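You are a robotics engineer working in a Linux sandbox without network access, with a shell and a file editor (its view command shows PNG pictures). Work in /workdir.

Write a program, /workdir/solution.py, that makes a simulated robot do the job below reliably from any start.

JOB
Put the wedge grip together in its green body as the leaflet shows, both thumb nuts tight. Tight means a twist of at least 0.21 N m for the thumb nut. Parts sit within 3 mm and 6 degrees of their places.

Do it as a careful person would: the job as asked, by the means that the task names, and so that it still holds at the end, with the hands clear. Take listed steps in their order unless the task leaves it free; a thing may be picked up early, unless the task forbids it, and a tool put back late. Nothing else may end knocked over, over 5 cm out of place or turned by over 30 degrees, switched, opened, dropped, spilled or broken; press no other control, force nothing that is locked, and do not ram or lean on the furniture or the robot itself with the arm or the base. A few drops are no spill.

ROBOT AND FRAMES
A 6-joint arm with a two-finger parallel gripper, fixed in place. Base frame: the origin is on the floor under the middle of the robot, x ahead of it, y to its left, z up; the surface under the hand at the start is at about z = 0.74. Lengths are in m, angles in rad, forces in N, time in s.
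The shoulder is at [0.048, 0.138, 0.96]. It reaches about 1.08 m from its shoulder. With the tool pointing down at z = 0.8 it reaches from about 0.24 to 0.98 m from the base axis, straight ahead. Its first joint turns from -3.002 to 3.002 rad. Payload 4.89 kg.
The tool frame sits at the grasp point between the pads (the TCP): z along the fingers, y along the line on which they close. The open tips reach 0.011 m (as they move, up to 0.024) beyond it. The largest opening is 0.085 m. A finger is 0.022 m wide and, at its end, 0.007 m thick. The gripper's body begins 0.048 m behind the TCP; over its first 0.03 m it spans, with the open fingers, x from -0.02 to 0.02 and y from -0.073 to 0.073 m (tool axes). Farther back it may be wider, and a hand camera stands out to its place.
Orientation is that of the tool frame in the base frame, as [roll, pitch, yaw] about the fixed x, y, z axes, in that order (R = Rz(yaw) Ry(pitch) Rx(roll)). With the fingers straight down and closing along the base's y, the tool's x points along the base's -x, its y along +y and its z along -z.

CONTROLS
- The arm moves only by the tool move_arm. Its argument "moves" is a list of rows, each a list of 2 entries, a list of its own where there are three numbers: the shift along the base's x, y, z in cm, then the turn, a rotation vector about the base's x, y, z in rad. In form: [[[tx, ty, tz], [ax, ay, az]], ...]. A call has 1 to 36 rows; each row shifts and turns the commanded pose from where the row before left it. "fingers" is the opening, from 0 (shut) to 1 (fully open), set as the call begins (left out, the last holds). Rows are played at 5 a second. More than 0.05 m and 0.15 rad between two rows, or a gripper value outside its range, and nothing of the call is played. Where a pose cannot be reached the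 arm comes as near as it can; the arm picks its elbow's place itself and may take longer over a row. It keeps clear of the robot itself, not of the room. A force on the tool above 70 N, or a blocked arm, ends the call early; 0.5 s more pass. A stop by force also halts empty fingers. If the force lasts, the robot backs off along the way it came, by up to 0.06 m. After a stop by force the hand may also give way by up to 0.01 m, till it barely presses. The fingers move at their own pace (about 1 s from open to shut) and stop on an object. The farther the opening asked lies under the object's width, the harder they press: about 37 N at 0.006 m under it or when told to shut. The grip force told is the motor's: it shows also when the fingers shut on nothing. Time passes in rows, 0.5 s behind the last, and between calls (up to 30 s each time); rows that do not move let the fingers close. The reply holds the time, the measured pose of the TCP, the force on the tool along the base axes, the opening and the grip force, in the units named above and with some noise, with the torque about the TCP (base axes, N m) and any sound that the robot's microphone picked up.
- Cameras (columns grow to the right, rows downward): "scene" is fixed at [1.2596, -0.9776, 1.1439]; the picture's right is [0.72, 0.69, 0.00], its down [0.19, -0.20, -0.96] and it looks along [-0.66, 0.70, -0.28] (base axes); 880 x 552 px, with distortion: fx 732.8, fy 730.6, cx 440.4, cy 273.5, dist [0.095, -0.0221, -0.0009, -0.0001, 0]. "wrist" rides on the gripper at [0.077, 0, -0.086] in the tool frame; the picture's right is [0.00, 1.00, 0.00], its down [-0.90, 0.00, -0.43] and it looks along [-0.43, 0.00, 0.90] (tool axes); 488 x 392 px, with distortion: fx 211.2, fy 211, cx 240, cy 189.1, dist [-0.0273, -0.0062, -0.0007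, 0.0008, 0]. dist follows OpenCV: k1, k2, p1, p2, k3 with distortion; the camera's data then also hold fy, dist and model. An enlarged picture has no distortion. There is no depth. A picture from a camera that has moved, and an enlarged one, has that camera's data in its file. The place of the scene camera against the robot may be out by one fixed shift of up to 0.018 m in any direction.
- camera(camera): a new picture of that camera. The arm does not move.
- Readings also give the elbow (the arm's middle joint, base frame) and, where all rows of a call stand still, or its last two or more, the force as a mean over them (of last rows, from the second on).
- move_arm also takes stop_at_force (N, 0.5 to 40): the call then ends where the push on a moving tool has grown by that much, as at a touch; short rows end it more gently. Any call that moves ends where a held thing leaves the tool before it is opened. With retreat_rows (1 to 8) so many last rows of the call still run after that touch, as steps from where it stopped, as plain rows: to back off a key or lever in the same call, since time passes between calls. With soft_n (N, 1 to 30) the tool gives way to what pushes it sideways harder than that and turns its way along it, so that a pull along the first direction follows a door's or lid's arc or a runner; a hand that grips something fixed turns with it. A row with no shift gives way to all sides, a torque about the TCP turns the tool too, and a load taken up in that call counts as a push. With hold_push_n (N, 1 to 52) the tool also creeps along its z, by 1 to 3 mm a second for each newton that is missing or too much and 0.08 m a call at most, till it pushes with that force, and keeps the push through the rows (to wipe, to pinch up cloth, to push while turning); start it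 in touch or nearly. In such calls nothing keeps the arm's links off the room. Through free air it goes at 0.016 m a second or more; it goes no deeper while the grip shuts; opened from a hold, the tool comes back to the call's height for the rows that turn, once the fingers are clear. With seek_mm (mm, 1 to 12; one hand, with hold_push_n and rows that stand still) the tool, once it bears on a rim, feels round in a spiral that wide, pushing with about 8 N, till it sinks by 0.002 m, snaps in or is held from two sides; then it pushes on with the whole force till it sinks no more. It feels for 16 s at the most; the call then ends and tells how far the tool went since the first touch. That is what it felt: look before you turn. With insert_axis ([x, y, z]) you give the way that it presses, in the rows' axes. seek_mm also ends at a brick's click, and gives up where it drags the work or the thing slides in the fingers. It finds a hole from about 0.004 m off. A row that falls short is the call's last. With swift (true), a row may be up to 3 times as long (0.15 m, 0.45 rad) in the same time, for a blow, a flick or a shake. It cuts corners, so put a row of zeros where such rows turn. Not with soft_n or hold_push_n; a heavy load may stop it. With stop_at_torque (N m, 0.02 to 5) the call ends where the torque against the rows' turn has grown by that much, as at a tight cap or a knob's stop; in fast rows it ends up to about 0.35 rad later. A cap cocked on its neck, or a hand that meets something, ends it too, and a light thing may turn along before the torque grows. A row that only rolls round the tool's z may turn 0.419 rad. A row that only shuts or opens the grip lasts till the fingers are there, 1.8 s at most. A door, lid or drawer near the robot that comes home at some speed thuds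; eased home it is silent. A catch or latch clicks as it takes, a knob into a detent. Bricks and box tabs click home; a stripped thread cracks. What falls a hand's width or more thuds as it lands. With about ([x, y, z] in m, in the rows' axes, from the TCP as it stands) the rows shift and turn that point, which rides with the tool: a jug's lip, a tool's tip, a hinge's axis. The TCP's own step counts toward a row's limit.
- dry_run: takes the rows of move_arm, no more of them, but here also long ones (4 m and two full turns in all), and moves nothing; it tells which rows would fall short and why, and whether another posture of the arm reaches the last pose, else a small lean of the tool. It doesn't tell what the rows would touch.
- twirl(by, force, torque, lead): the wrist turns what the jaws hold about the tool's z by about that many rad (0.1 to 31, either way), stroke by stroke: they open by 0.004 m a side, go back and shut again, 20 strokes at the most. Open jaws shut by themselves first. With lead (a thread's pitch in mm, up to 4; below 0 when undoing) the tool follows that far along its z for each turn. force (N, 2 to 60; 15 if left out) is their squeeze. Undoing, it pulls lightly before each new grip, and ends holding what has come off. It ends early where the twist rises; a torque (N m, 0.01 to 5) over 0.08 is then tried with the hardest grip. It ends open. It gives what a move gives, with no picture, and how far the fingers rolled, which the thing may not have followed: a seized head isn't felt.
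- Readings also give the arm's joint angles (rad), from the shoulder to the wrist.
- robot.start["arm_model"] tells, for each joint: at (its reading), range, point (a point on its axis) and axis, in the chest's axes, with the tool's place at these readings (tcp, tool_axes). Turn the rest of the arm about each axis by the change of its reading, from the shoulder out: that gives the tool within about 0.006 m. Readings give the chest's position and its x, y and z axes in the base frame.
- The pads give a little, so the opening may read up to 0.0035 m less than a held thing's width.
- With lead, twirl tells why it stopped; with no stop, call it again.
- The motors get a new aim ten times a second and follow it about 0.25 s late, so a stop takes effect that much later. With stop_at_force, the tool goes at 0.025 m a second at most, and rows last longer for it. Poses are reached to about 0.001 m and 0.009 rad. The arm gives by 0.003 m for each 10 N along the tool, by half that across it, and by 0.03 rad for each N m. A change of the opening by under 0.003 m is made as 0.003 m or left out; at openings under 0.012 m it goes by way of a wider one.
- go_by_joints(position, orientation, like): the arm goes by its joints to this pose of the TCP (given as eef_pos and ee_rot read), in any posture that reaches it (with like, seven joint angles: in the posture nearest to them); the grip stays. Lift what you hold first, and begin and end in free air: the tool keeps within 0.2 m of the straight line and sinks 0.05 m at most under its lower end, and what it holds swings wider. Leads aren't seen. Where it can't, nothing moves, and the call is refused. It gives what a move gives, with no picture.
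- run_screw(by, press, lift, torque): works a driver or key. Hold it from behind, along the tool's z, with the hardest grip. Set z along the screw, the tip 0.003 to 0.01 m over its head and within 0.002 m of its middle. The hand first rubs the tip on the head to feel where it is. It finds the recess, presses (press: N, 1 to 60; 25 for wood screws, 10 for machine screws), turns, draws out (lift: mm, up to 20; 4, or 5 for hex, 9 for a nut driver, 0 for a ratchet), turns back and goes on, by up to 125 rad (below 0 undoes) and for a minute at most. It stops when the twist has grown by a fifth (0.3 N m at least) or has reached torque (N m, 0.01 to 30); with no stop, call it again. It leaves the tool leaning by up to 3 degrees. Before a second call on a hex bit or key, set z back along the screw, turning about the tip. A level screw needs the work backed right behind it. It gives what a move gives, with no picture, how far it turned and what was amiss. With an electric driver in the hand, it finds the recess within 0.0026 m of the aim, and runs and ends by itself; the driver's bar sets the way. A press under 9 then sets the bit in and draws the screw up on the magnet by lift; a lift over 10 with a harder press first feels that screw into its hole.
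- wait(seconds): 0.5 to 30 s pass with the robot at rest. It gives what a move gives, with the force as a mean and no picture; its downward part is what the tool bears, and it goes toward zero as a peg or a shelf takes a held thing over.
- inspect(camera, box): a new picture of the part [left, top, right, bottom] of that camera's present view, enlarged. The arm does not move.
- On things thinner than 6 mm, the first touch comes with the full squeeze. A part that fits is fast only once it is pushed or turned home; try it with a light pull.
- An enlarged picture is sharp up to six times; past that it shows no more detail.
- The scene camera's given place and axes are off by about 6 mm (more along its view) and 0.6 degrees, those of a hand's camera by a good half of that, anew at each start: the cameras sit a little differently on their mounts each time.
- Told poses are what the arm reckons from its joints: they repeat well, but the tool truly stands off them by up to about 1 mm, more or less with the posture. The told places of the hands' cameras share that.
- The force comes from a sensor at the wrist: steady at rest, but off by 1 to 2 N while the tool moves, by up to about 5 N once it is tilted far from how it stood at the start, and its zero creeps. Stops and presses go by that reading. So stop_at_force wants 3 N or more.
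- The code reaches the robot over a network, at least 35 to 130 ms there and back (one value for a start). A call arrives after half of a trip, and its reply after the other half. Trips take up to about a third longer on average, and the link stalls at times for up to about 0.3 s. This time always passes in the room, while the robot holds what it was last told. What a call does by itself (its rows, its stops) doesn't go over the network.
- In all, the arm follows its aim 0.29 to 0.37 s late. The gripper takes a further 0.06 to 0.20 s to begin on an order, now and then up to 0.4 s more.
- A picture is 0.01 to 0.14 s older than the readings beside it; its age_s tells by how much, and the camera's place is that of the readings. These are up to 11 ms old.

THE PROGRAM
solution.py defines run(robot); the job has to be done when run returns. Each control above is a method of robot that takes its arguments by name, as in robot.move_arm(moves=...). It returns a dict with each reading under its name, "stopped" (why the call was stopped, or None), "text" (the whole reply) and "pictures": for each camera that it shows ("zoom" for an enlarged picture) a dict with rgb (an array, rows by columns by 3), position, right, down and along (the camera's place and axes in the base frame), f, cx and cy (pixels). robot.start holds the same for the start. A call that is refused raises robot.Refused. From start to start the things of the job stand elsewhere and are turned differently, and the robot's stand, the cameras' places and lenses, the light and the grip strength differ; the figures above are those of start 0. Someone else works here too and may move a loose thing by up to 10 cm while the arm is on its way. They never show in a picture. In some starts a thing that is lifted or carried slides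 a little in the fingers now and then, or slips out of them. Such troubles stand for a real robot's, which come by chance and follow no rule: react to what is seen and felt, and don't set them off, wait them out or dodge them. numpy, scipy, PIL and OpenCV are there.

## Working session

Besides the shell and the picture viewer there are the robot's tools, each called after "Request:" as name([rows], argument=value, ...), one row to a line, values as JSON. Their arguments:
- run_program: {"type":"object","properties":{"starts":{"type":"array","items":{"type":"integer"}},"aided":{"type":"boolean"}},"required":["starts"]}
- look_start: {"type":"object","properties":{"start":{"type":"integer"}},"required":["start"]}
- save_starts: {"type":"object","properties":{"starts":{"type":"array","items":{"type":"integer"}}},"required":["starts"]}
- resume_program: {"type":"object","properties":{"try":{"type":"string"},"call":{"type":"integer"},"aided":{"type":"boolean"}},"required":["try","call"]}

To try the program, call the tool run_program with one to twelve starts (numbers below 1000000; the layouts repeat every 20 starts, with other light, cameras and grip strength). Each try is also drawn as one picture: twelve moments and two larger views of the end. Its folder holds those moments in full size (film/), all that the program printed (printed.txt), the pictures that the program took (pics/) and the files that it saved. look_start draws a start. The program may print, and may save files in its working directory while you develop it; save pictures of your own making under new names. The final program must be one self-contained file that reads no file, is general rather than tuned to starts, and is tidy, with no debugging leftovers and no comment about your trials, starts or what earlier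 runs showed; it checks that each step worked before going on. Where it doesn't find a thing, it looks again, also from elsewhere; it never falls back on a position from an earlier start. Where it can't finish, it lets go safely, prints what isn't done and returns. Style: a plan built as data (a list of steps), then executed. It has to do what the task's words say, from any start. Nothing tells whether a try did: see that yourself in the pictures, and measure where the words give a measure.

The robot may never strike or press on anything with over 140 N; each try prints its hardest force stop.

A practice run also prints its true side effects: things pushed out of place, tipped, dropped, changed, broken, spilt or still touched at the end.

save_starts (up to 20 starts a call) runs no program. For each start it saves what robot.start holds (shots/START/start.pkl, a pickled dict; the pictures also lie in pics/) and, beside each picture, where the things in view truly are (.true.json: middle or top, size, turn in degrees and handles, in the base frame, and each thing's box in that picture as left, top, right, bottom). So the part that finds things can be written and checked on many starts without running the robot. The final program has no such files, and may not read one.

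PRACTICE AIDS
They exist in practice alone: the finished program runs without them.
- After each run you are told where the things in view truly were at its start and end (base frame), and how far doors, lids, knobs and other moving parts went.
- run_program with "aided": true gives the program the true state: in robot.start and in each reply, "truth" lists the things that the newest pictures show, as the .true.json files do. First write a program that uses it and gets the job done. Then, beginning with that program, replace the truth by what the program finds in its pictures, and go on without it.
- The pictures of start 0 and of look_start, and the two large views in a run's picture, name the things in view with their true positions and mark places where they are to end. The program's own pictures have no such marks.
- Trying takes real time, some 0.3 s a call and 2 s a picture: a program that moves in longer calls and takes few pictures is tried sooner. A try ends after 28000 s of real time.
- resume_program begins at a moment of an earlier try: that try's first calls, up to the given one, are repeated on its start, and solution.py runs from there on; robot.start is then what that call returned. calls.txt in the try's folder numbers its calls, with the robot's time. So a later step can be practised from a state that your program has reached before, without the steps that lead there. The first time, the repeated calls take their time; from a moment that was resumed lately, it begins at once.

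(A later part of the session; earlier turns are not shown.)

Request:
run_program(starts=[4012,4013,4014,4015,4016,4017,4018,4019,4025,4031,4035,4036], aided=false)

```text
start 4012: the program ran to its end; ended at 836 s after 314 calls; force stops 0; side effects: none; picture: runs/044_start4012/film.png
truly, at the start (base frame, m): pusher block middle [0.633, 0.11, 0.765], turned -35.0 degrees; jaw carrier middle [0.771, 0.117, 0.765], turned -45.0 degrees; toothed jaw middle [0.853, 0.29, 0.759], turned 77.0 degrees; jaw carrier middle [0.806, 0.207, 0.765], turned 93.0 degrees; toothed jaw middle [0.935, 0.178, 0.759], turned 10.0 degrees; guide pin middle [0.357, 0.421, 0.773], turned 135.0 degrees; keeper plate middle [0.472, 0.55, 0.76], turned -45.0 degrees; guide pin middle [0.315, 0.463, 0.773], turned 135.0 degrees; keeper plate middle [0.419, 0.497, 0.76], turned 135.0 degrees; thumb nut middle [0.385, 0.619, 0.758], turned 135.0 degrees; thumb nut middle [0.327, 0.587, 0.758], turned -56.0 degrees; wedge grip leaflet middle [0.374, 0.17, 0.873], turned 136.0 degrees; jaw board middle [0.739, 0.166, 0.744], turned 135.0 degrees; grip body middle [0.565, 0.353, 0.774], turned 135.0 degrees
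truly, at the end (base frame, m): pusher block middle [0.544, 0.332, 0.773], turned -45.0 degrees; jaw carrier middle [0.598, 0.336, 0.773], turned -45.0 degrees; toothed jaw middle [0.563, 0.371, 0.779], turned 135.0 degrees; jaw carrier middle [0.548, 0.385, 0.773], turned 135.0 degrees; toothed jaw middle [0.583, 0.35, 0.779], turned -45.0 degrees; guide pin middle [0.595, 0.338, 0.781], turned 48.0 degrees; keeper plate middle [0.615, 0.319, 0.793], turned -45.0 degrees; guide pin middle [0.55, 0.383, 0.781], turned 44.0 degrees; keeper plate middle [0.531, 0.402, 0.793], turned 135.0 degrees; thumb nut middle [0.518, 0.416, 0.806], turned 1.0 degrees; thumb nut middle [0.628, 0.305, 0.806], turned 143.0 degrees; grip body middle [0.565, 0.353, 0.774], turned 135.0 degrees; wedge grip leaflet middle [0.373, 0.17, 0.873], turned 136.0 degrees; pin board middle [0.378, 0.527, 0.754], turned 135.0 degrees; jaw board middle [0.739, 0.166, 0.744], turned 135.0 degrees
the wedge grip is together

start 4013: the program ran to its end; ended at 914 s after 332 calls; force stops 0; side effects: none; picture: runs/044_start4013/film.png
truly, at the start (base frame, m): pusher block middle [0.871, 0.231, 0.765], turned -22.0 degrees; jaw carrier middle [0.807, 0.152, 0.765], turned -45.0 degrees; toothed jaw middle [0.588, -0.022, 0.759], turned 179.0 degrees; jaw carrier middle [0.725, 0.234, 0.765], turned 135.0 degrees; toothed jaw middle [0.822, 0.038, 0.759], turned -2.0 degrees; guide pin middle [0.392, 0.456, 0.773], turned 135.0 degrees; keeper plate middle [0.507, 0.585, 0.76], turned -45.0 degrees; guide pin middle [0.35, 0.499, 0.773], turned 135.0 degrees; keeper plate middle [0.455, 0.532, 0.76], turned 135.0 degrees; thumb nut middle [0.382, 0.635, 0.758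], turned -96.0 degrees; thumb nut middle [0.357, 0.591, 0.758], turned 135.0 degrees; wedge grip leaflet middle [0.422, 0.198, 0.873], turned 135.0 degrees; jaw board middle [0.774, 0.202, 0.744], turned 135.0 degrees
truly, at the end (base frame, m): pusher block middle [0.579, 0.368, 0.773], turned -45.0 degrees; jaw carrier middle [0.633, 0.371, 0.773], turned -45.0 degrees; toothed jaw middle [0.619, 0.386, 0.779], turned -45.0 degrees; jaw carrier middle [0.584, 0.421, 0.773], turned 135.0 degrees; toothed jaw middle [0.599, 0.407, 0.779], turned 135.0 degrees; guide pin middle [0.631, 0.373, 0.781], turned 45.0 degrees; keeper plate middle [0.649, 0.354, 0.793], turned -45.0 degrees; guide pin middle [0.586, 0.419, 0.781], turned 44.0 degrees; keeper plate middle [0.566, 0.438, 0.793], turned 135.0 degrees; thumb nut middle [0.663, 0.341, 0.806], turned -81.0 degrees; thumb nut middle [0.553, 0.451, 0.806], turned 64.0 degrees; grip body middle [0.601, 0.389, 0.774], turned 135.0 degrees; wedge grip leaflet middle [0.422, 0.198, 0.873], turned 135.0 degrees; pin board middle [0.414, 0.562, 0.754], turned 135.0 degrees; jaw board middle [0.774, 0.202, 0.744], turned 135.0 degrees
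the wedge grip is together

start 4014: the program ran to its end; ended at 1017 s after 417 calls; force stops 0; side effects: none; picture: runs/044_start4014/film.png
truly, at the start (base frame, m): pusher block middle [0.711, 0.132, 0.765], turned 141.0 degrees; jaw carrier middle [0.842, 0.117, 0.765], turned -45.0 degrees; toothed jaw middle [0.614, 0.204, 0.759], turned -49.0 degrees; jaw carrier middle [0.945, 0.066, 0.757], turned 112.0 degrees; toothed jaw middle [0.787, 0.07, 0.767], turned 90.0 degrees; guide pin middle [0.428, 0.421, 0.773], turned 135.0 degrees; keeper plate middle [0.542, 0.55, 0.76], turned -45.0 degrees; guide pin middle [0.385, 0.463, 0.773], turned 135.0 degrees; keeper plate middle [0.49, 0.497, 0.76], turned 135.0 degrees; thumb nut middle [0.47, 0.607, 0.758], turned 93.0 degrees; thumb nut middle [0.392, 0.555, 0.758], turned 135.0 degrees; wedge grip leaflet middle [0.449, 0.154, 0.873], turned 134.0 degrees; grip body middle [0.636, 0.353, 0.774], turned 135.0 degrees; pin board middle [0.449, 0.527, 0.754], turned 135.0 degrees
truly, at the end (base frame, m): pusher block middle [0.614, 0.332, 0.773], turned 135.0 degrees; jaw carrier middle [0.668, 0.336, 0.773], turned -45.0 degrees; toothed jaw middle [0.633, 0.371, 0.779], turned 136.0 degrees; jaw carrier middle [0.619, 0.386, 0.773], turned 135.0 degrees; toothed jaw middle [0.654, 0.35, 0.779], turned -44.0 degrees; guide pin middle [0.666, 0.338, 0.781], turned 60.0 degrees; keeper plate middle [0.685, 0.319, 0.793], turned -45.0 degrees; guide pin middle [0.621, 0.383, 0.781], turned 45.0 degrees; keeper plate middle [0.602, 0.402, 0.793], turned 135.0 degrees; thumb nut middle [0.588, 0.416, 0.806], turned 36.0 degrees; thumb nut middle [0.699, 0.305, 0.806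], turned 32.0 degrees; grip body middle [0.636, 0.353, 0.774], turned 135.0 degrees; wedge grip leaflet middle [0.449, 0.153, 0.873], turned 134.0 degrees; jaw board middle [0.81, 0.166, 0.744], turned 135.0 degrees; pin board middle [0.449, 0.527, 0.754], turned 135.0 degrees
right toothed jaw: the arm was stopped on its way (stopped in row 4: the held thing left the tool; the commanded pose is now the measured one)
left toothed jaw: the arm was stopped on its way (stopped in row 6: the held thing left the tool; the commanded pose is now the measured one)
the wedge grip is together

start 4015: the program ran to its end; ended at 905 s after 332 calls; force stops 0; side effects: none; picture: runs/044_start4015/film.png
truly, at the start (base frame, m): pusher block middle [0.916, 0.009, 0.757], turned 85.0 degrees; jaw carrier middle [0.924, 0.126, 0.765], turned -48.0 degrees; toothed jaw middle [0.924, 0.262, 0.767], turned 166.0 degrees; jaw carrier middle [1.0, 0.205, 0.765], turned -108.0 degrees; toothed jaw middle [0.78, -0.036, 0.759], turned -4.0 degrees; guide pin middle [0.478, 0.415, 0.773], turned 129.0 degrees; keeper plate middle [0.605, 0.531, 0.76], turned -51.0 degrees; guide pin middle [0.44, 0.461, 0.773], turned 129.0 degrees; keeper plate middle [0.548, 0.484, 0.76], turned 129.0 degrees; thumb nut middle [0.487, 0.588, 0.758], turned -137.0 degrees; thumb nut middle [0.457, 0.552, 0.758], turned 129.0 degrees; wedge grip leaflet middle [0.511, 0.171, 0.873], turned 134.0 degrees
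truly, at the end (base frame, m): pusher block middle [0.685, 0.332, 0.773], turned 135.0 degrees; jaw carrier middle [0.739, 0.336, 0.773], turned -45.0 degrees; toothed jaw middle [0.725, 0.351, 0.779], turned -44.0 degrees; jaw carrier middle [0.69, 0.386, 0.773], turned 135.0 degrees; toothed jaw middle [0.704, 0.371, 0.779], turned 135.0 degrees; guide pin middle [0.737, 0.338, 0.781], turned 52.0 degrees; keeper plate middle [0.756, 0.319, 0.793], turned -45.0 degrees; guide pin middle [0.692, 0.384, 0.781], turned 43.0 degrees; keeper plate middle [0.672, 0.403, 0.793], turned 135.0 degrees; thumb nut middle [0.769, 0.306, 0.806], turned 33.0 degrees; thumb nut middle [0.659, 0.416, 0.806], turned 31.0 degrees; grip body middle [0.707, 0.353, 0.774], turned 135.0 degrees; wedge grip leaflet middle [0.512, 0.171, 0.873], turned 134.0 degrees; jaw board middle [0.894, 0.177, 0.744], turned 132.0 degrees; pin board middle [0.51, 0.518, 0.754], turned 129.0 degrees
the wedge grip is together

start 4016: the program ran to its end; ended at 1044 s after 391 calls; force stops 0; side effects: none; picture: runs/044_start4016/film.png
truly, at the start (base frame, m): pusher block middle [0.688, 0.2, 0.757], turned 127.0 degrees; jaw carrier middle [0.927, 0.113, 0.765], turned -41.0 degrees; toothed jaw middle [1.002, 0.027, 0.759], turned -72.0 degrees; jaw carrier middle [1.03, 0.157, 0.763], turned -139.0 degrees; toothed jaw middle [0.895, 0.027, 0.767], turned -126.0 degrees; guide pin middle [0.517, 0.44, 0.773], turned 135.0 degrees; keeper plate middle [0.632, 0.568, 0.76], turned -45.0 degrees; guide pin middle [0.475, 0.482, 0.773], turned 135.0 degrees; keeper plate middle [0.58, 0.516, 0.76], turned 135.0 degrees; thumb nut middle [0.541, 0.65, 0.758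], turned 171.0 degrees; thumb nut middle [0.492, 0.608, 0.758], turned -23.0 degrees; wedge grip leaflet middle [0.517, 0.158, 0.873], turned 136.0 degrees; grip body middle [0.707, 0.353, 0.774], turned 135.0 degrees; pin board middle [0.539, 0.546, 0.754], turned 135.0 degrees
truly, at the end (base frame, m): pusher block middle [0.685, 0.332, 0.773], turned 135.0 degrees; jaw carrier middle [0.739, 0.336, 0.773], turned -45.0 degrees; toothed jaw middle [0.725, 0.351, 0.779], turned -46.0 degrees; jaw carrier middle [0.689, 0.386, 0.773], turned 135.0 degrees; toothed jaw middle [0.704, 0.372, 0.779], turned 135.0 degrees; guide pin middle [0.692, 0.384, 0.781], turned 61.0 degrees; keeper plate middle [0.756, 0.319, 0.793], turned -45.0 degrees; guide pin middle [0.737, 0.338, 0.781], turned 59.0 degrees; keeper plate middle [0.672, 0.403, 0.793], turned 135.0 degrees; thumb nut middle [0.659, 0.416, 0.806], turned 153.0 degrees; thumb nut middle [0.769, 0.306, 0.806], turned -148.0 degrees; grip body middle [0.707, 0.353, 0.774], turned 135.0 degrees; wedge grip leaflet middle [0.514, 0.164, 0.873], turned 136.0 degrees; pin board middle [0.539, 0.546, 0.754], turned 135.0 degrees; jaw board middle [0.891, 0.16, 0.744], turned 139.0 degrees
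left keeper plate: the arm was stopped on its way (stopped in row 4: the held thing left the tool; the commanded pose is now the measured one)
the wedge grip is together

start 4017: the program ran to its end; ended at 944 s after 336 calls; force stops 0; side effects: none; picture: runs/044_start4017/film.png
truly, at the start (base frame, m): pusher block middle [0.704, 0.113, 0.763], turned -174.0 degrees; jaw carrier middle [0.808, 0.191, 0.765], turned -36.0 degrees; toothed jaw middle [0.85, 0.116, 0.748], turned 92.0 degrees; jaw carrier middle [0.856, 0.249, 0.765], turned 60.0 degrees; toothed jaw middle [0.641, 0.241, 0.765], turned -121.0 degrees; guide pin middle [0.357, 0.491, 0.773], turned 135.0 degrees; keeper plate middle [0.472, 0.62, 0.76], turned -45.0 degrees; guide pin middle [0.315, 0.534, 0.773], turned 135.0 degrees; keeper plate middle [0.419, 0.568, 0.76], turned 135.0 degrees; thumb nut middle [0.385, 0.689, 0.758], turned 135.0 degrees; thumb nut middle [0.322, 0.626, 0.758], turned 135.0 degrees; wedge grip leaflet middle [0.39, 0.24, 0.873], turned 135.0 degrees; grip body middle [0.565, 0.424, 0.774], turned 135.0 degrees; jaw board middle [0.768, 0.234, 0.744], turned 144.0 degrees
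truly, at the end (base frame, m): pusher block middle [0.544, 0.402, 0.773], turned 135.0 degrees; jaw carrier middle [0.598, 0.407, 0.773], turned -45.0 degrees; toothed jaw middle [0.584, 0.422, 0.779], turned -45.0 degrees; jaw carrier middle [0.548, 0.456, 0.773], turned 135.0 degrees; toothed jaw middle [0.563, 0.442, 0.779], turned 135.0 degrees; guide pin middle [0.55, 0.454, 0.781], turned 46.0 degrees; keeper plate middle [0.531, 0.473, 0.793], turned 135.0 degrees; guide pin middle [0.596, 0.409, 0.781], turned 47.0 degrees; keeper plate middle [0.615, 0.39, 0.793], turned -45.0 degrees; thumb nut middle [0.628, 0.376, 0.806], turned 27.0 degrees; thumb nut middle [0.518, 0.486, 0.806], turned 60.0 degrees; grip body middle [0.565, 0.424, 0.774], turned 135.0 degrees; wedge grip leaflet middle [0.389, 0.238, 0.873], turned 134.0 degrees; jaw board middle [0.768, 0.234, 0.744], turned 144.0 degrees; pin board middle [0.378, 0.598, 0.754], turned 135.0 degrees
the wedge grip is together

start 4018: the program ran to its end; ended at 914 s after 346 calls; force stops 0; side effects: none; picture: runs/044_start4018/film.png
truly, at the start (base frame, m): pusher block middle [0.713, 0.158, 0.765], turned 5.0 degrees; jaw carrier middle [0.843, 0.075, 0.765], turned -55.0 degrees; toothed jaw middle [0.79, 0.031, 0.767], turned -68.0 degrees; jaw carrier middle [0.635, -0.075, 0.757], turned -14.0 degrees; toothed jaw middle [0.927, 0.098, 0.767], turned 4.0 degrees; guide pin middle [0.381, 0.374, 0.773], turned 133.0 degrees; keeper plate middle [0.5, 0.499, 0.76], turned -47.0 degrees; guide pin middle [0.34, 0.419, 0.773], turned 133.0 degrees; keeper plate middle [0.446, 0.448, 0.76], turned 133.0 degrees; thumb nut middle [0.417, 0.571, 0.758], turned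 133.0 degrees; thumb nut middle [0.341, 0.527, 0.758], turned -78.0 degrees; wedge grip leaflet middle [0.404, 0.13, 0.873], turned 134.0 degrees; grip body middle [0.601, 0.318, 0.774], turned 135.0 degrees
truly, at the end (base frame, m): pusher block middle [0.579, 0.297, 0.773], turned -45.0 degrees; jaw carrier middle [0.633, 0.301, 0.773], turned -45.0 degrees; toothed jaw middle [0.598, 0.335, 0.779], turned 135.0 degrees; jaw carrier middle [0.583, 0.349, 0.773], turned 135.0 degrees; toothed jaw middle [0.619, 0.315, 0.779], turned -45.0 degrees; guide pin middle [0.631, 0.303, 0.781], turned 48.0 degrees; keeper plate middle [0.65, 0.284, 0.793], turned -45.0 degrees; guide pin middle [0.586, 0.347, 0.781], turned 43.0 degrees; keeper plate middle [0.566, 0.367, 0.793], turned 135.0 degrees; thumb nut middle [0.553, 0.381, 0.806], turned 33.0 degrees; thumb nut middle [0.663, 0.27, 0.806], turned 146.0 degrees; grip body middle [0.601, 0.318, 0.774], turned 135.0 degrees; wedge grip leaflet middle [0.404, 0.13, 0.873], turned 134.0 degrees; pin board middle [0.406, 0.48, 0.754], turned 133.0 degrees; jaw board middle [0.819, 0.129, 0.744], turned 125.0 degrees
right thumb nut: the thumb nut was not where it had been seen
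the wedge grip is together

start 4019: the program ran to its end; ended at 1004 s after 374 calls; force stops 0; side effects: none; picture: runs/044_start4019/film.png
truly, at the start (base frame, m): pusher block middle [0.387, -0.499, 0.757], turned 121.0 degrees; jaw carrier middle [0.597, -0.485, 0.765], turned -111.0 degrees; toothed jaw middle [0.467, -0.245, 0.759], turned 165.0 degrees; jaw carrier middle [0.748, -0.536, 0.762], turned -144.0 degrees; toothed jaw middle [0.711, -0.459, 0.767], turned 144.0 degrees; guide pin middle [0.507, 0.052, 0.773], turned 87.0 degrees; keeper plate middle [0.68, 0.052, 0.76], turned -93.0 degrees; guide pin middle [0.511, 0.112, 0.773], turned 87.0 degrees; keeper plate middle [0.606, 0.056, 0.76], turned 87.0 degrees; thumb nut middle [0.644, 0.16, 0.758], turned -172.0 degrees; thumb nut middle [0.584, 0.168, 0.758], turned 87.0 degrees; wedge grip leaflet middle [0.334, -0.191, 0.873], turned 90.0 degrees
truly, at the end (base frame, m): pusher block middle [0.569, -0.15, 0.773], turned 90.0 degrees; jaw carrier middle [0.61, -0.185, 0.773], turned -90.0 degrees; toothed jaw middle [0.61, -0.165, 0.779], turned -90.0 degrees; jaw carrier middle [0.611, -0.115, 0.773], turned 90.0 degrees; toothed jaw middle [0.611, -0.136, 0.779], turned 90.0 degrees; guide pin middle [0.61, -0.182, 0.781], turned 10.0 degrees; keeper plate middle [0.61, -0.209, 0.793], turned -90.0 degrees; guide pin middle [0.611, -0.118, 0.781], turned -2.0 degrees; keeper plate middle [0.61, -0.091, 0.793], turned 90.0 degrees; thumb nut middle [0.61, -0.072, 0.806], turned 145.0 degrees; thumb nut middle [0.61, -0.228, 0.806], turned -35.0 degrees; grip body middle [0.599, -0.15, 0.774], turned 90.0 degrees; wedge grip leaflet middle [0.337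, -0.192, 0.873], turned 90.0 degrees; pin board middle [0.601, 0.107, 0.754], turned 87.0 degrees; jaw board middle [0.628, -0.435, 0.744], turned 69.0 degrees
the wedge grip is together

start 4025: the program ran to its end; ended at 1247 s after 505 calls; force stops 0; side effects: none; picture: runs/044_start4025/film.png
truly, at the start (base frame, m): pusher block middle [0.86, 0.3, 0.765], turned -149.0 degrees; jaw carrier middle [0.842, 0.188, 0.765], turned -45.0 degrees; toothed jaw middle [1.024, 0.297, 0.759], turned 165.0 degrees; jaw carrier middle [0.936, 0.381, 0.757], turned 113.0 degrees; toothed jaw middle [0.702, 0.101, 0.759], turned -135.0 degrees; guide pin middle [0.428, 0.492, 0.773], turned 135.0 degrees; keeper plate middle [0.542, 0.62, 0.76], turned -45.0 degrees; guide pin middle [0.385, 0.534, 0.773], turned 135.0 degrees; keeper plate middle [0.49, 0.568, 0.76], turned 135.0 degrees; thumb nut middle [0.416, 0.675, 0.758], turned 60.0 degrees; thumb nut middle [0.392, 0.626, 0.758], turned 135.0 degrees; wedge grip leaflet middle [0.469, 0.229, 0.873], turned 133.0 degrees; grip body middle [0.636, 0.424, 0.774], turned 135.0 degrees; jaw board middle [0.81, 0.237, 0.744], turned 135.0 degrees
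truly, at the end (base frame, m): pusher block middle [0.614, 0.402, 0.773], turned 135.0 degrees; jaw carrier middle [0.668, 0.406, 0.773], turned -45.0 degrees; toothed jaw middle [0.653, 0.421, 0.779], turned -46.0 degrees; jaw carrier middle [0.619, 0.456, 0.773], turned 135.0 degrees; toothed jaw middle [0.633, 0.441, 0.779], turned 135.0 degrees; guide pin middle [0.666, 0.408, 0.781], turned 44.0 degrees; keeper plate middle [0.685, 0.39, 0.793], turned -45.0 degrees; guide pin middle [0.621, 0.454, 0.781], turned 43.0 degrees; keeper plate middle [0.601, 0.474, 0.793], turned 135.0 degrees; thumb nut middle [0.699, 0.376, 0.806], turned -78.0 degrees; thumb nut middle [0.588, 0.487, 0.806], turned 93.0 degrees; grip body middle [0.636, 0.424, 0.774], turned 135.0 degrees; wedge grip leaflet middle [0.469, 0.23, 0.873], turned 133.0 degrees; pin board middle [0.449, 0.598, 0.754], turned 135.0 degrees; jaw board middle [0.81, 0.237, 0.744], turned 135.0 degrees
right jaw carrier: the arm was stopped on its way (stopped in row 5: the held thing left the tool; the commanded pose is now the measured one)
left keeper plate: the arm was stopped on its way (stopped in row 7: the held thing left the tool; the commanded pose is now the measured one)
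the wedge grip is together

start 4031: the program ran to its end; ended at 1271 s after 508 calls; force stops 0; side effects: none; picture: runs/044_start4031/film.png
truly, at the start (base frame, m): pusher block middle [0.792, 0.15, 0.765], turned 147.0 degrees; jaw carrier middle [0.889, 0.192, 0.765], turned -33.0 degrees; toothed jaw middle [1.009, 0.316, 0.748], turned 60.0 degrees; jaw carrier middle [0.74, 0.061, 0.757], turned 63.0 degrees; toothed jaw middle [0.725, 0.26, 0.748], turned -5.0 degrees; guide pin middle [0.428, 0.492, 0.773], turned 135.0 degrees; keeper plate middle [0.542, 0.62, 0.76], turned -45.0 degrees; guide pin middle [0.385, 0.534, 0.773], turned 135.0 degrees; keeper plate middle [0.49, 0.568, 0.76], turned 135.0 degrees; thumb nut middle [0.471, 0.663, 0.758], turned 65.0 degrees; thumb nut middle [0.392, 0.626, 0.758], turned 135.0 degrees; wedge grip leaflet middle [0.432, 0.265, 0.873], turned 131.0 degrees; pin board middle [0.449, 0.598, 0.754], turned 135.0 degrees; grip body middle [0.636, 0.424, 0.774], turned 135.0 degrees
truly, at the end (base frame, m): pusher block middle [0.614, 0.402, 0.773], turned 135.0 degrees; jaw carrier middle [0.668, 0.406, 0.773], turned -45.0 degrees; toothed jaw middle [0.654, 0.421, 0.779], turned -46.0 degrees; jaw carrier middle [0.619, 0.456, 0.773], turned 135.0 degrees; toothed jaw middle [0.633, 0.442, 0.779], turned 135.0 degrees; guide pin middle [0.666, 0.408, 0.781], turned 55.0 degrees; keeper plate middle [0.685, 0.39, 0.793], turned -45.0 degrees; guide pin middle [0.621, 0.454, 0.781], turned 25.0 degrees; keeper plate middle [0.601, 0.473, 0.793], turned 135.0 degrees; thumb nut middle [0.699, 0.376, 0.806], turned 33.0 degrees; thumb nut middle [0.588, 0.487, 0.806], turned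 60.0 degrees; grip body middle [0.636, 0.424, 0.774], turned 135.0 degrees; wedge grip leaflet middle [0.432, 0.265, 0.873], turned 131.0 degrees; pin board middle [0.449, 0.598, 0.754], turned 135.0 degrees; jaw board middle [0.847, 0.234, 0.744], turned 147.0 degrees
right toothed jaw: the arm was stopped on its way (stopped in row 29: the held thing left the tool; the commanded pose is now the measured one)
right guide pin: the arm was stopped on its way (stopped in row 8: the held thing left the tool; the commanded pose is now the measured one)
right thumb nut: the arm was stopped on its way (stopped in row 6: the held thing left the tool; the commanded pose is now the measured one)
left thumb nut: the arm was stopped on its way (stopped in row 28: the held thing left the tool; the commanded pose is now the measured one)
the wedge grip is together

start 4035: the program ran to its end; ended at 973 s after 364 calls; force stops 0; side effects: none; picture: runs/044_start4035/film.png
truly, at the start (base frame, m): pusher block middle [0.916, 0.009, 0.757], turned 85.0 degrees; jaw carrier middle [0.924, 0.126, 0.765], turned -48.0 degrees; toothed jaw middle [0.924, 0.262, 0.767], turned 166.0 degrees; jaw carrier middle [1.0, 0.205, 0.765], turned -108.0 degrees; toothed jaw middle [0.78, -0.036, 0.759], turned -4.0 degrees; guide pin middle [0.478, 0.415, 0.773], turned 129.0 degrees; keeper plate middle [0.605, 0.531, 0.76], turned -51.0 degrees; guide pin middle [0.44, 0.461, 0.773], turned 129.0 degrees; keeper plate middle [0.548, 0.484, 0.76], turned 129.0 degrees; thumb nut middle [0.487, 0.588, 0.758], turned -137.0 degrees; thumb nut middle [0.457, 0.552, 0.758], turned 129.0 degrees; wedge grip leaflet middle [0.511, 0.171, 0.873], turned 134.0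 degrees
truly, at the end (base frame, m): pusher block middle [0.685, 0.332, 0.773], turned 135.0 degrees; jaw carrier middle [0.739, 0.336, 0.773], turned -45.0 degrees; toothed jaw middle [0.724, 0.35, 0.779], turned -45.0 degrees; jaw carrier middle [0.689, 0.385, 0.773], turned 135.0 degrees; toothed jaw middle [0.704, 0.37, 0.779], turned 134.0 degrees; guide pin middle [0.737, 0.338, 0.781], turned 54.0 degrees; keeper plate middle [0.756, 0.319, 0.793], turned -45.0 degrees; guide pin middle [0.692, 0.383, 0.781], turned 40.0 degrees; keeper plate middle [0.672, 0.403, 0.793], turned 135.0 degrees; thumb nut middle [0.769, 0.306, 0.806], turned 33.0 degrees; thumb nut middle [0.659, 0.416, 0.806], turned -54.0 degrees; grip body middle [0.707, 0.353, 0.774], turned 135.0 degrees; wedge grip leaflet middle [0.512, 0.171, 0.873], turned 134.0 degrees; jaw board middle [0.894, 0.177, 0.744], turned 132.0 degrees; pin board middle [0.51, 0.518, 0.754], turned 129.0 degrees
right keeper plate: the keeper plate has left the fingers
the wedge grip is together

start 4036: the program ran to its end; ended at 976 s after 384 calls; force stops 0; side effects: none; picture: runs/044_start4036/film.png
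truly, at the start (base frame, m): pusher block middle [0.688, 0.2, 0.757], turned 127.0 degrees; jaw carrier middle [0.927, 0.113, 0.765], turned -41.0 degrees; toothed jaw middle [1.002, 0.027, 0.759], turned -72.0 degrees; jaw carrier middle [1.03, 0.157, 0.763], turned -139.0 degrees; toothed jaw middle [0.895, 0.027, 0.767], turned -126.0 degrees; guide pin middle [0.517, 0.44, 0.773], turned 135.0 degrees; keeper plate middle [0.632, 0.568, 0.76], turned -45.0 degrees; guide pin middle [0.475, 0.482, 0.773], turned 135.0 degrees; keeper plate middle [0.58, 0.516, 0.76], turned 135.0 degrees; thumb nut middle [0.541, 0.65, 0.758], turned 171.0 degrees; thumb nut middle [0.492, 0.608, 0.758], turned -23.0 degrees; wedge grip leaflet middle [0.517, 0.158, 0.873], turned 136.0 degrees
truly, at the end (base frame, m): pusher block middle [0.685, 0.332, 0.773], turned 135.0 degrees; jaw carrier middle [0.739, 0.336, 0.773], turned -45.0 degrees; toothed jaw middle [0.725, 0.351, 0.779], turned -45.0 degrees; jaw carrier middle [0.689, 0.385, 0.773], turned 135.0 degrees; toothed jaw middle [0.704, 0.371, 0.779], turned 134.0 degrees; guide pin middle [0.691, 0.383, 0.781], turned 58.0 degrees; keeper plate middle [0.756, 0.319, 0.793], turned -45.0 degrees; guide pin middle [0.737, 0.338, 0.781], turned 45.0 degrees; keeper plate middle [0.672, 0.403, 0.793], turned 135.0 degrees; thumb nut middle [0.659, 0.416, 0.806], turned 143.0 degrees; thumb nut middle [0.769, 0.306, 0.806], turned -148.0 degrees; grip body middle [0.707, 0.353, 0.774], turned 135.0 degrees; wedge grip leaflet middle [0.517, 0.161, 0.873], turned 136.0 degrees; pin board middle [0.539, 0.546, 0.754], turned 135.0 degrees; jaw board middle [0.891, 0.16, 0.744], turned 139.0 degrees
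the wedge grip is together
```

View /workdir/runs/044_start4031/film.png

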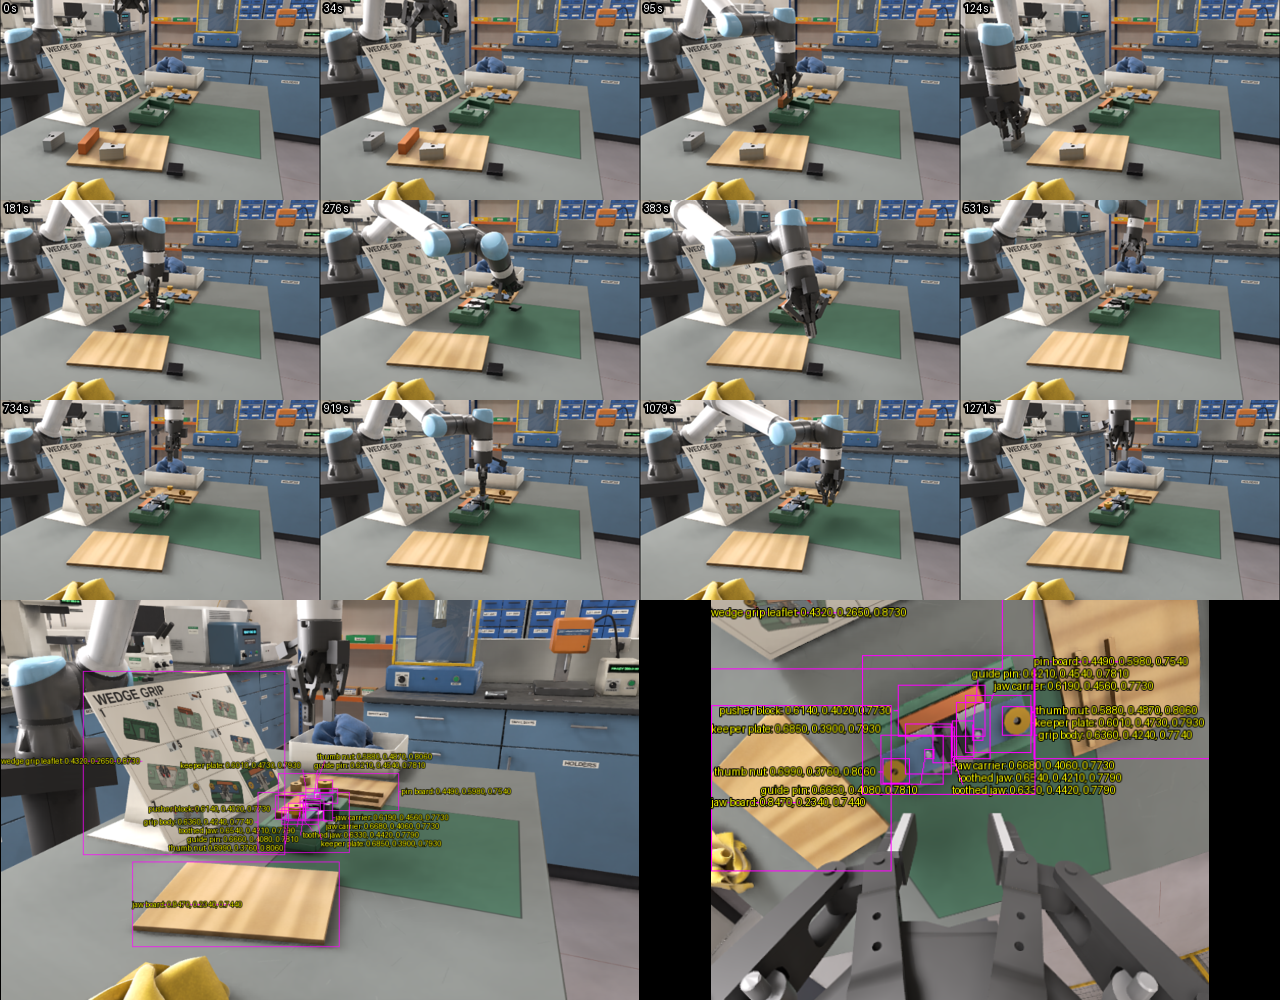

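```bash
cd /workdir; cmp solution.py runs/044_start4031/solution.py && echo same; cat src/50_find.py | sed -n 1,330p
```

```text
same


# ---------------------------------------------------------------- finding things

LIKELY, SURE, CLEAR = 0.4, 0.55, 0.7  # scores of a part: worth a close look, borne out by one, beyond doubt
SLANTS = [rot(angle * rot(way * EZ) @ EX) for angle in (0, 0.22, 0.45, 0.7, 0.95)
          for way in np.linspace(0, 2 * np.pi, 1 + int(25 * np.sin(angle)), endpoint=False)]


def upright(spot, yaw):
    return pose(spot, rot(yaw * EZ))


def yaw_of(T):
    return np.arctan2(T[1, 0], T[0, 0])


def block(T, half):
    """The corners of a box round a pose."""
    return apply(T, np.array(list(itertools.product((-1, 1), repeat=3))) * half)


def green_tint(light, red, blue):
    return (red < -0.17) & (blue < 0.02)


def cloth_tint(light, red, blue):
    return (blue < -0.5) & (red < 0.22)


def find_standing(shape, views, spot, shifts, yaws, slack, screens=(), lift=0.01):
    """The best supported pose of a big thing that stands on the table near a spot, and its support."""
    found = []
    for guess in best_guesses(shape, views, [upright(spot, yaw) for yaw in yaws], shifts, slack, 5, screens):
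        T = fit(shape, views, guess, narrowing(1.5 * slack, MM), level(0.02, 0.1, lift), screens)
        found.append((T, support(shape, views, T, screens, 0.5 * MM)))
    return max(found, key=lambda item: item[1])


def find_body(view, table):
    """The body's pose from one view, and its support."""
    spots = np.array([0.6, 0, table]) + grid(0.8, 0.008)
    spots = spots[view.sees(spots + 0.02 * EZ)]
    green = cv2.blur(view.tinted(green_tint, np.median(view.rgb, (0, 1))), (31, 31))
    spots = spots[view.sample(green, spots + 0.02 * EZ) > 0.25]
    if not len(spots):
        return None, 0.0
    return find_standing(BODY, [view], spots.mean(0), spots - spots.mean(0), np.radians(np.arange(0, 360, 7.5)), 0.005)


def table_grey(view, spot):
    """The colour of the bare table round a spot."""
    points = spot + grid(0.45, 0.01)
    colours = view.sample(np.moveaxis(view.rgb, 2, 0), points[view.sees(points)]).T + 3.0
    gaudy = colours.max(1) / colours.min(1)
    return np.median(colours[gaudy <= np.percentile(gaudy, 30)], 0)


def best_views(views, point, screens, most=3, least=480):
    """The sharpest views that show a point, each from a place of its own."""
    chosen, ring = [], point + grid(0.025, 0.008)
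    for view in sorted(views, key=lambda v: -v.scale(point)):
        if (len(chosen) < most and view.scale(point) > least and view.inside(view.project(ring), 3).all()
                and view.sees(ring, screens).mean() > 0.4
                and all(np.linalg.norm(view.eye - v.eye) > 0.02 for v in chosen)):
            chosen.append(view)
    return chosen


class Part(Thing):
    """A part of the grip; one that is in its place has its seat in the body's frame."""

    def __init__(self, kind, T, berth=2 * MM):
        super().__init__(kind.shape, T, berth)
        self.kind, self.seat, self.sure = kind, None, False


class Room:
    """What stands where, and the looking that finds it out."""

    def __init__(self, arm, eyes):
        self.arm, self.eyes = arm, eyes
        self.body = self.leaflet = self.leaflet_seen = self.grey = self.due = None
        self.boards, self.clutter, self.lost, self.parts, self.refuted = {}, {}, {}, [], []

    def things(self, *but):
        known = [self.body, self.leaflet, *self.boards.values(), *self.clutter.values(), *self.parts]
        return [thing for thing in known if thing is not None and thing not in but]

    def screens(self, *but):
        return [hull for thing in self.things(*but) if thing.least < 0 for hull in thing.hulls]

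    def floor(self, spots, slabs=None):
        """The spots, each at the height of what a part would rest on: the table, and the boards or these solids."""
        if slabs is None:
            slabs = [board.hulls[0] for board in self.boards.values()]
            slabs += [RACK.at(board.T) for board in self.boards.values() if board.shape is PIN_BOARD]
        spots = np.c_[spots[:, :2], np.full(len(spots), self.arm.table)]
        for top, slab in sorted(((slab.corners[:, 2].max(), slab) for slab in slabs), key=lambda item: item[0]):
            spots[slab.gap(np.c_[spots[:, :2], np.full(len(spots), top - 2 * MM)]) < 0, 2] = top
        return spots

    # ------------------------------------------------------------ going and looking

    def go(self, goal, held=None, grip=None):
        """Goes to a pose by a clear way, with a part in the hand or without; whether there was one."""
        self.watch_leaflet()
        load = None if held is None else (held.shape, grip)
        hang = 0.04 if held is None else goal[2, 3] - apply(goal @ grip, held.shape.corners)[:, 2].min()
        legs = self.arm.route(goal, self.things(held), self.arm.width, load, self.arm.table + 0.055 + hang)
        if legs is None:
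            return False
        stopped = self.arm.travel(legs, 3 if held is None else 2)
        if stopped:
            raise Trouble(f"the arm was stopped on its way ({stopped})")
        return True

    def brush(self, T):
        """The cost of a pose at which the robot's shoulder would touch the leaflet."""
        gap = self.arm.shoulder_gap(T, self.leaflet)
        return 0.0 if gap > 2 * MM else 0.8 - 100 * gap

    def watch_leaflet(self):
        """Follows the leaflet where the shoulder may have nudged it."""
        if self.leaflet_seen is not None and self.arm.shoulder_gap(self.arm.aim, self.leaflet) < 0.012:
            seen = self.fit_leaflet(self.eyes.take("scene"), self.leaflet_seen)
            self.leaflet.put(seen @ inv(self.leaflet_seen) @ self.leaflet.T)
            self.leaflet_seen = seen

    def fit_leaflet(self, view, T):
        return fit(LEAFLET, [view], T, narrowing(0.006, MM), level(0.01, 0.03, 1e-5), self.screens(self.leaflet))

    def stand(self, target, away, others=(), tilts=(0, 0.35, -0.2, -0.45), but=None):
        """Brings the hand's camera to where it sees the target, from another side than these other places."""
        things, screens, here = self.things(), self.screens(but), self.arm.joints(self.arm.aim)
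        ring, stations = target + 0.01 * EZ + grid(0.02, 0.01), []
        headings = np.arange(16) * np.pi / 8
        for heading, slant, tilt, more in itertools.product(headings, (0.1, 0.3, 0.5), tilts, (0, 0.07)):
            T = self.eyes.station(target, away + more, heading, slant, tilt)
            q, eye = self.arm.joints(T), self.eyes.place("wrist", T)[:3, 3]
            if q is not None:
                ray, hidden = unit(eye - target), np.zeros(len(ring), bool)
                for hull in screens:
                    if hull.in_way(target, 0.03, eye):
                        hidden |= hull.hides(ring, eye)
                repeat = sum(max(0, 0.7 - np.arccos(min(ray @ unit(other - target), 1))) for other in others)
                swing = 0 if here is None else np.abs(q - here).max()
                stations.append((4 * repeat + 4 * hidden.mean() + 0.25 * swing + 0.5 * abs(slant - tilt - 0.3)
                                 + 2 * self.brush(T) + 30 * more, T))
        stations = [T for _, T in sorted(stations, key=lambda item: item[0])]
        free = (T for room in (0.015, 0.004) for T in stations
                if self.arm.arm_gap(T, things) > room and self.arm.hand_gap(T, self.arm.width, things) > 0.02)
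        if not any(self.go(T) for T in itertools.islice(free, 6)):
            raise Trouble("the camera cannot be brought into view")

    def shoot(self, spot, half, count):
        """From where the hand stands: the whole view, and count by count enlarged ones of a square round a spot."""
        axes = upright(spot, yaw_of(self.arm.T))
        tiles = [block(axes @ pose((x, y, 0.02)), [half / count + 0.02] * 2 + [0.02])
                 for x, y in itertools.product((np.arange(count) - (count - 1) / 2) * half, repeat=2)]
        return [self.eyes.take("wrist")] + [self.eyes.take("wrist", tile) for tile in tiles]

    # ------------------------------------------------------------ the body and what stands round it

    def find_fixtures(self, views, rough):
        """Finds the leaflet and the tub, which stand behind the body and beside it."""
        B, berth = self.body.T, 0.02 if rough else 0.001
        yaws = yaw_of(B) + np.radians(np.arange(-24, 25, 4))
        for shape, place in ((LEAFLET, (0, 0.25, 0)), (TUB, (0.48, 0.05, 0))):
            T, score = find_standing(shape, views, apply(B, place), grid(0.15, 0.008), yaws, 0.007, self.body.hulls,
                                     0.01 if rough else 0.001)
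            T[2, 3] = self.arm.table
            if score > 0.3 and shape is LEAFLET:
                self.leaflet = Thing(shape, T, berth)
            elif score > 0.3:
                self.clutter.update(tub=Thing(shape, T, berth + 0.004), washing=Thing(WASHING, T, soft=True))

    def true_hand_camera(self):
        """Finds the body, and by it how the hand's camera sits on its mount; gives that camera's views."""
        mount = self.eyes.mounts["wrist"] = np.eye(4)
        for camera in ("scene", "wrist") * 3:
            view = self.eyes.take(camera)
            B, score = find_body(view, self.arm.table)
            if score > 0.5:
                break
            if camera == "wrist":
                swung = turned(self.arm.aim, -0.6 * np.sign(self.arm.aim[1, 3]) * EZ, self.arm.foot)
                self.arm.straight(pose((*swung[:2, 3], self.arm.table + 0.35), swung[:3, :3]))
        else:
            raise Trouble("the green body is not to be seen")
        self.body = Thing(BODY, B, 0.02)
        self.find_fixtures([view], rough=True)
        self.body.put(shifted(B, (self.arm.table - B[2, 3]) * EZ))
        top, views = self.body.T @ pose((0, 0, 0.035)), []
        for away, tilt in ((0.28, 0), (0.22, 0.45), (0.28, 0), (0.22, 0.45)):
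            self.stand(top[:3, 3], away, [v.eye for v in views], (tilt,), self.body)
            views.append(self.eyes.take("wrist", block(top, [0.12, 0.075, 0.035])))
        B, _ = find_standing(BODY, views, self.body.T[:3, 3], grid(0.04, 0.003), [yaw_of(B)], 0.004)
        B = fit(BODY, views, B, narrowing(0.005) + [0.25 * MM] * 2, level(0.02, 0.1, 0.01), mount=mount)
        if min(support(BODY, [view], B) for view in views) < 0.45:
            raise Trouble("the hand's camera does not bear out where the body stands")
        self.body, self.arm.table = Thing(BODY, B), B[2, 3]
        return views

    def true_scene_camera(self):
        """Finds, by the body, how the scene camera sits on its mount."""
        B, mount = self.body.T, self.eyes.mounts["scene"]
        view = self.eyes.take("scene", block(B @ pose((0, 0, 0.035)), [0.13, 0.08, 0.05]))
        seen, _ = find_standing(BODY, [view], B[:3, 3], grid(0.05, 0.003), [yaw_of(B)], 0.002, lift=0.02)
        mount[:3, 3] += view.told[:3, :3].T @ (B[:3, 3] - seen[:3, 3])
        fit(BODY, [view], B, narrowing(0.002), loose(1e-5, 1e-5), mount=mount)
        self.eyes.scene_true = bool(support(BODY, [view], B) > 0.55)

    def find_boards(self, views):
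        """Finds the two boards, which lie beyond the ends of the body."""
        B, screens = self.body.T, self.body.hulls + (self.leaflet.hulls if self.leaflet else [])
        yaws = yaw_of(B) + np.radians(np.arange(-90, 90, 4))
        for shape, side in ((JAW_BOARD, -1), (PIN_BOARD, 1)):
            spot = apply(B, (0.255 * side, 0, 0))
            wide = best_views([v for v in views if v.whole], spot, screens, least=0)
            T, score = find_standing(shape, wide, spot, grid(0.13, 0.007), yaws, 0.006, screens, 0.001)
            if score > 0.45:
                T = fit(shape, views, T, narrowing(0.002), level(0.01, 0.05, 1e-4), screens)
                self.boards[side] = Thing(shape, T, 0.5 * MM)

    def find_cloth(self, views):
        """A heap of cloth is kept as a soft thing round what shows its colour."""
        spots = self.body.T[:3, 3] + 0.03 * EZ + grid(0.8, 0.01)
        votes = np.zeros(len(spots))
        for view in (v for v in views if v.whole):
            shown = view.sample(cv2.blur(view.tinted(cloth_tint, self.grey), (15, 15)), spots) > 0.6
            votes += view.sees(spots, self.screens()) * np.where(shown, 1, -0.7)
        spots = spots[votes > 0.2]
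        if len(spots) > 30:
            spots = spots[np.linalg.norm(spots - np.median(spots, 0), axis=1) < 0.12]
        if len(spots) > 30:
            rim = circle(0, 0, np.sqrt(len(spots) * 100 / np.pi) + 30, 12)
            heap = Shape([prism(rim, 0, 100, 30)], step=4 * MM)
            self.clutter["cloth"] = Thing(heap, pose(spots.mean(0) - 0.03 * EZ), soft=True)

    # ------------------------------------------------------------ the loose parts

    def sockets(self):
        """The poses of pins that stand in the pin board."""
        places = [pose(np.array([x, y, BOARD + 25]) * MM) for x, y in SOCKETS]
        return [board.T @ place for board in self.boards.values() if board.shape is PIN_BOARD for place in places]

    def laid_flat(self, kind, T, screens):
        """The nearest pose to T in which a part lies flat, and whether there is something to lean on at T."""
        middle, points = apply(T, [kind.shape.middle]), apply(T, kind.shape.frame)
        base = self.floor(middle, [board.hulls[0] for board in self.boards.values()])[0, 2]
        propped = any(h.gap(points).min() < 4 * MM for h in screens if h.corners[:, 2].max() > base + MM)
        return kind.resting(kind.levelled(T[:3, :3]), self.floor(middle)[0]), propped

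    def unlikely(self, kind, T, screens):
        """Whether a part at T would be sunk in the body or a board, or aslant with nothing to lean on."""
        points, (flat, propped) = apply(T, kind.shape.frame), self.laid_flat(kind, T, screens)
        return (self.body.gap(points) + self.body.berth < -3.5 * MM or not (propped or alike(flat, T, 5 * MM, 0.12))
                or any(board.hulls[0].gap(points + 4 * MM * EZ).min() < -2.5 * MM for board in self.boards.values()))

    def judge(self, kind, views, T, screens):
        """How well the views bear out a part at this pose: by its edges and its colour, in the open."""
        points = apply(T, kind.shape.frame)
        shown, tinted = 0.0, 0.0
        for view, layer in itertools.product(views, (points, points[points[:, 2] > points[:, 2].max() - 4 * MM])):
            inner = layer + 0.25 * (layer.mean(0) - layer)
            seen = view.sees(inner, screens)
            shown = max(shown, seen.mean())
            if seen.sum() > 10:
                tinted = max(tinted, view.share(kind.tint, self.grey, inner[seen]))
        score = support(kind.shape, views, T, screens, 0.4 * MM)
        if kind is PIN and views:
            tinted = np.mean([gleam(view, T, self.grey, screens) for view in views])
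            if any(distance(T, socket) < 3.5 * MM and abs(T[2, 2]) > 0.995 for socket in self.sockets()):
                tinted = max(tinted, 1.2 * score)
            score += 0.45 * (tinted - score)
        return score - 0.4 * max(0.5 - tinted, 0) - max(0.4 - shown, 0) - 0.25 * self.unlikely(kind, T, screens)

    def locate(self, kind, views, spot, radius, ups, screens):
        """The best pose of a part that rests near a spot, flat or aslant, and its score."""
        heights = np.unique(self.floor(spot + grid(kind.shape.radius, 0.005))[:, 2])
        lies, found = [R for up in ups for R in kind.lies(up)], []
        for z in heights:
            poses = [kind.resting(R, np.r_[spot[:2], z]) for R in lies]
            guesses = best_guesses(kind.shape, views, poses, grid(radius, 2 * MM), 2 * MM, 4, screens)
            found += self.scored(kind, views, guesses, level(0.01, 0.3, 0.7 * MM), screens)
        if 0.25 < max(score for score, _ in found) < (0.8 if len(heights) > 1 else CLEAR):
            guesses = self.tumbled(kind, views, spot, ups, screens)
            found += [(score - 0.04, T) for score, T in self.scored(kind, views, guesses, loose(0.01, 0.3), screens)]
        return max(found, key=lambda item: item[0])

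    def scored(self, kind, views, guesses, give, screens):
        fits = [fit(kind.shape, views, T, narrowing(3 * MM, 0.4 * MM), give, screens) for T in guesses]
        return [(self.judge(kind, views, T, screens), T) for T in fits]

    def tumbled(self, kind, views, spot, ups, screens):
        """The best borne out poses in which a part could rest near a spot at any slant, on what stands there."""
        line = np.arange(-50, 51) * 2 * MM
        solids = [h for h in screens if h.gap(spot[None])[0] < 0.1 and h.corners[:, 2].max() < self.arm.table + 0.1]
        ground = self.floor(spot + [(x, y, 0) for x in line for y in line], solids)[:, 2].reshape(len(line), -1)
        ground = minimum_filter(ground, 3)
        places, ways = grid(0.4 * kind.shape.radius + 0.006, 0.003), circle(0, 0, 1, 8).T
        views, leads = best_views(views, spot, screens, least=0) or views, []
        for R in [S @ R for up in ups for R in kind.lies(up) for S in SLANTS]:
            rim = (kind.shape.frame - kind.shape.middle) @ R.T
            x, y = np.moveaxis(np.round((places[:, None, :2] + rim[:, :2] - line[0]) / (2 * MM)).astype(int), -1, 0)
            needs = ground[x, y] - rim[:, 2]
            middles = np.c_[spot[:2] + places[:, :2], needs.max(1)]
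            borne = (needs > middles[:, 2:] - 4 * MM).astype(float) @ (rim[:, :2] @ ways > -5 * MM)
            middles = middles[borne.all(1)]
            if len(middles):
                T = pose(middles.mean(0) - R @ kind.shape.middle, R)
                shifts = middles - middles.mean(0)
                scores = sweep(kind.shape, views, [T], shifts, 2.5 * MM, screens)[0]
                leads.append((scores.max(), shifted(T, shifts[scores.argmax()])))
        return [T for _, T in sorted(leads, key=lambda lead: -lead[0])[:12]]

    def likely_spots(self, kind, views, spots, up, screens):
        """The spots that show the kind's colour, and corners round them, in a good share of the views."""
        points = spots + 0.8 * np.ptp(kind.shape.corners @ up) * EZ
        votes = np.zeros(len(spots))
        for view in views:
            scale = view.f / max(view.eye[2] - self.arm.table, 0.1)
            tint = cv2.blur(view.tinted(kind.tint, self.grey), (int(0.35 * kind.shape.radius * scale) | 1,) * 2)
            near = np.ones((2 * int(0.8 * kind.shape.radius * scale) + 1,) * 2, np.uint8)
            edges = np.array([cv2.dilate(edges, near) for edges in view.edges])
            busy = np.minimum(edges, np.roll(edges, BINS // 2, 0)).max(0)
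            here = (view.sample(tint, points) > 0.45) & ((view.sample(busy, points) > 45) | (kind in (PUSHER, PLATE)))
            sharp = view.f / np.maximum(view.local(points)[:, 2], 0.01) > 480
            votes += sharp * view.sees(points, screens) * np.where(here, 1, -0.5)
```

```bash
cd /workdir; cmp solution.py runs/043_start4000/solution.py && cmp solution.py runs/044_start4036/solution.py && echo "identical to the tried file"; grep -niE "trial|practice|debug|truth|pickle|\bopen\(|imread|imwrite|np\.load|start [0-9]|layout|todo" solution.py; grep -n "print(" solution.py; echo; grep -c "left the tool\|left the fingers" runs/04[34]_*/printed.txt | grep -v ":0"; echo; grep -l "not where it had been" runs/04[34]_*/printed.txt | wc -l; grep -l "the wedge grip is together" runs/04[34]_*/printed.txt | wc -l
```

```text
identical to the tried file
1453:            print(f"looking at a {part.kind.name}: {trouble}")
1761:                print(f"looking round: {trouble}")
2131:                print(f"{step.name}: {trouble}")
2171:        print(f"stopped: {reason}")
2173:    print("not done: " + ", ".join(step.name for step in left) if left else "the wedge grip is together")

runs/043_start4003/printed.txt:3
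runs/043_start4005/printed.txt:1
runs/043_start4010/printed.txt:1
runs/044_start4014/printed.txt:2
runs/044_start4016/printed.txt:1
runs/044_start4025/printed.txt:2
runs/044_start4031/printed.txt:4
runs/044_start4035/printed.txt:1

5
24
```

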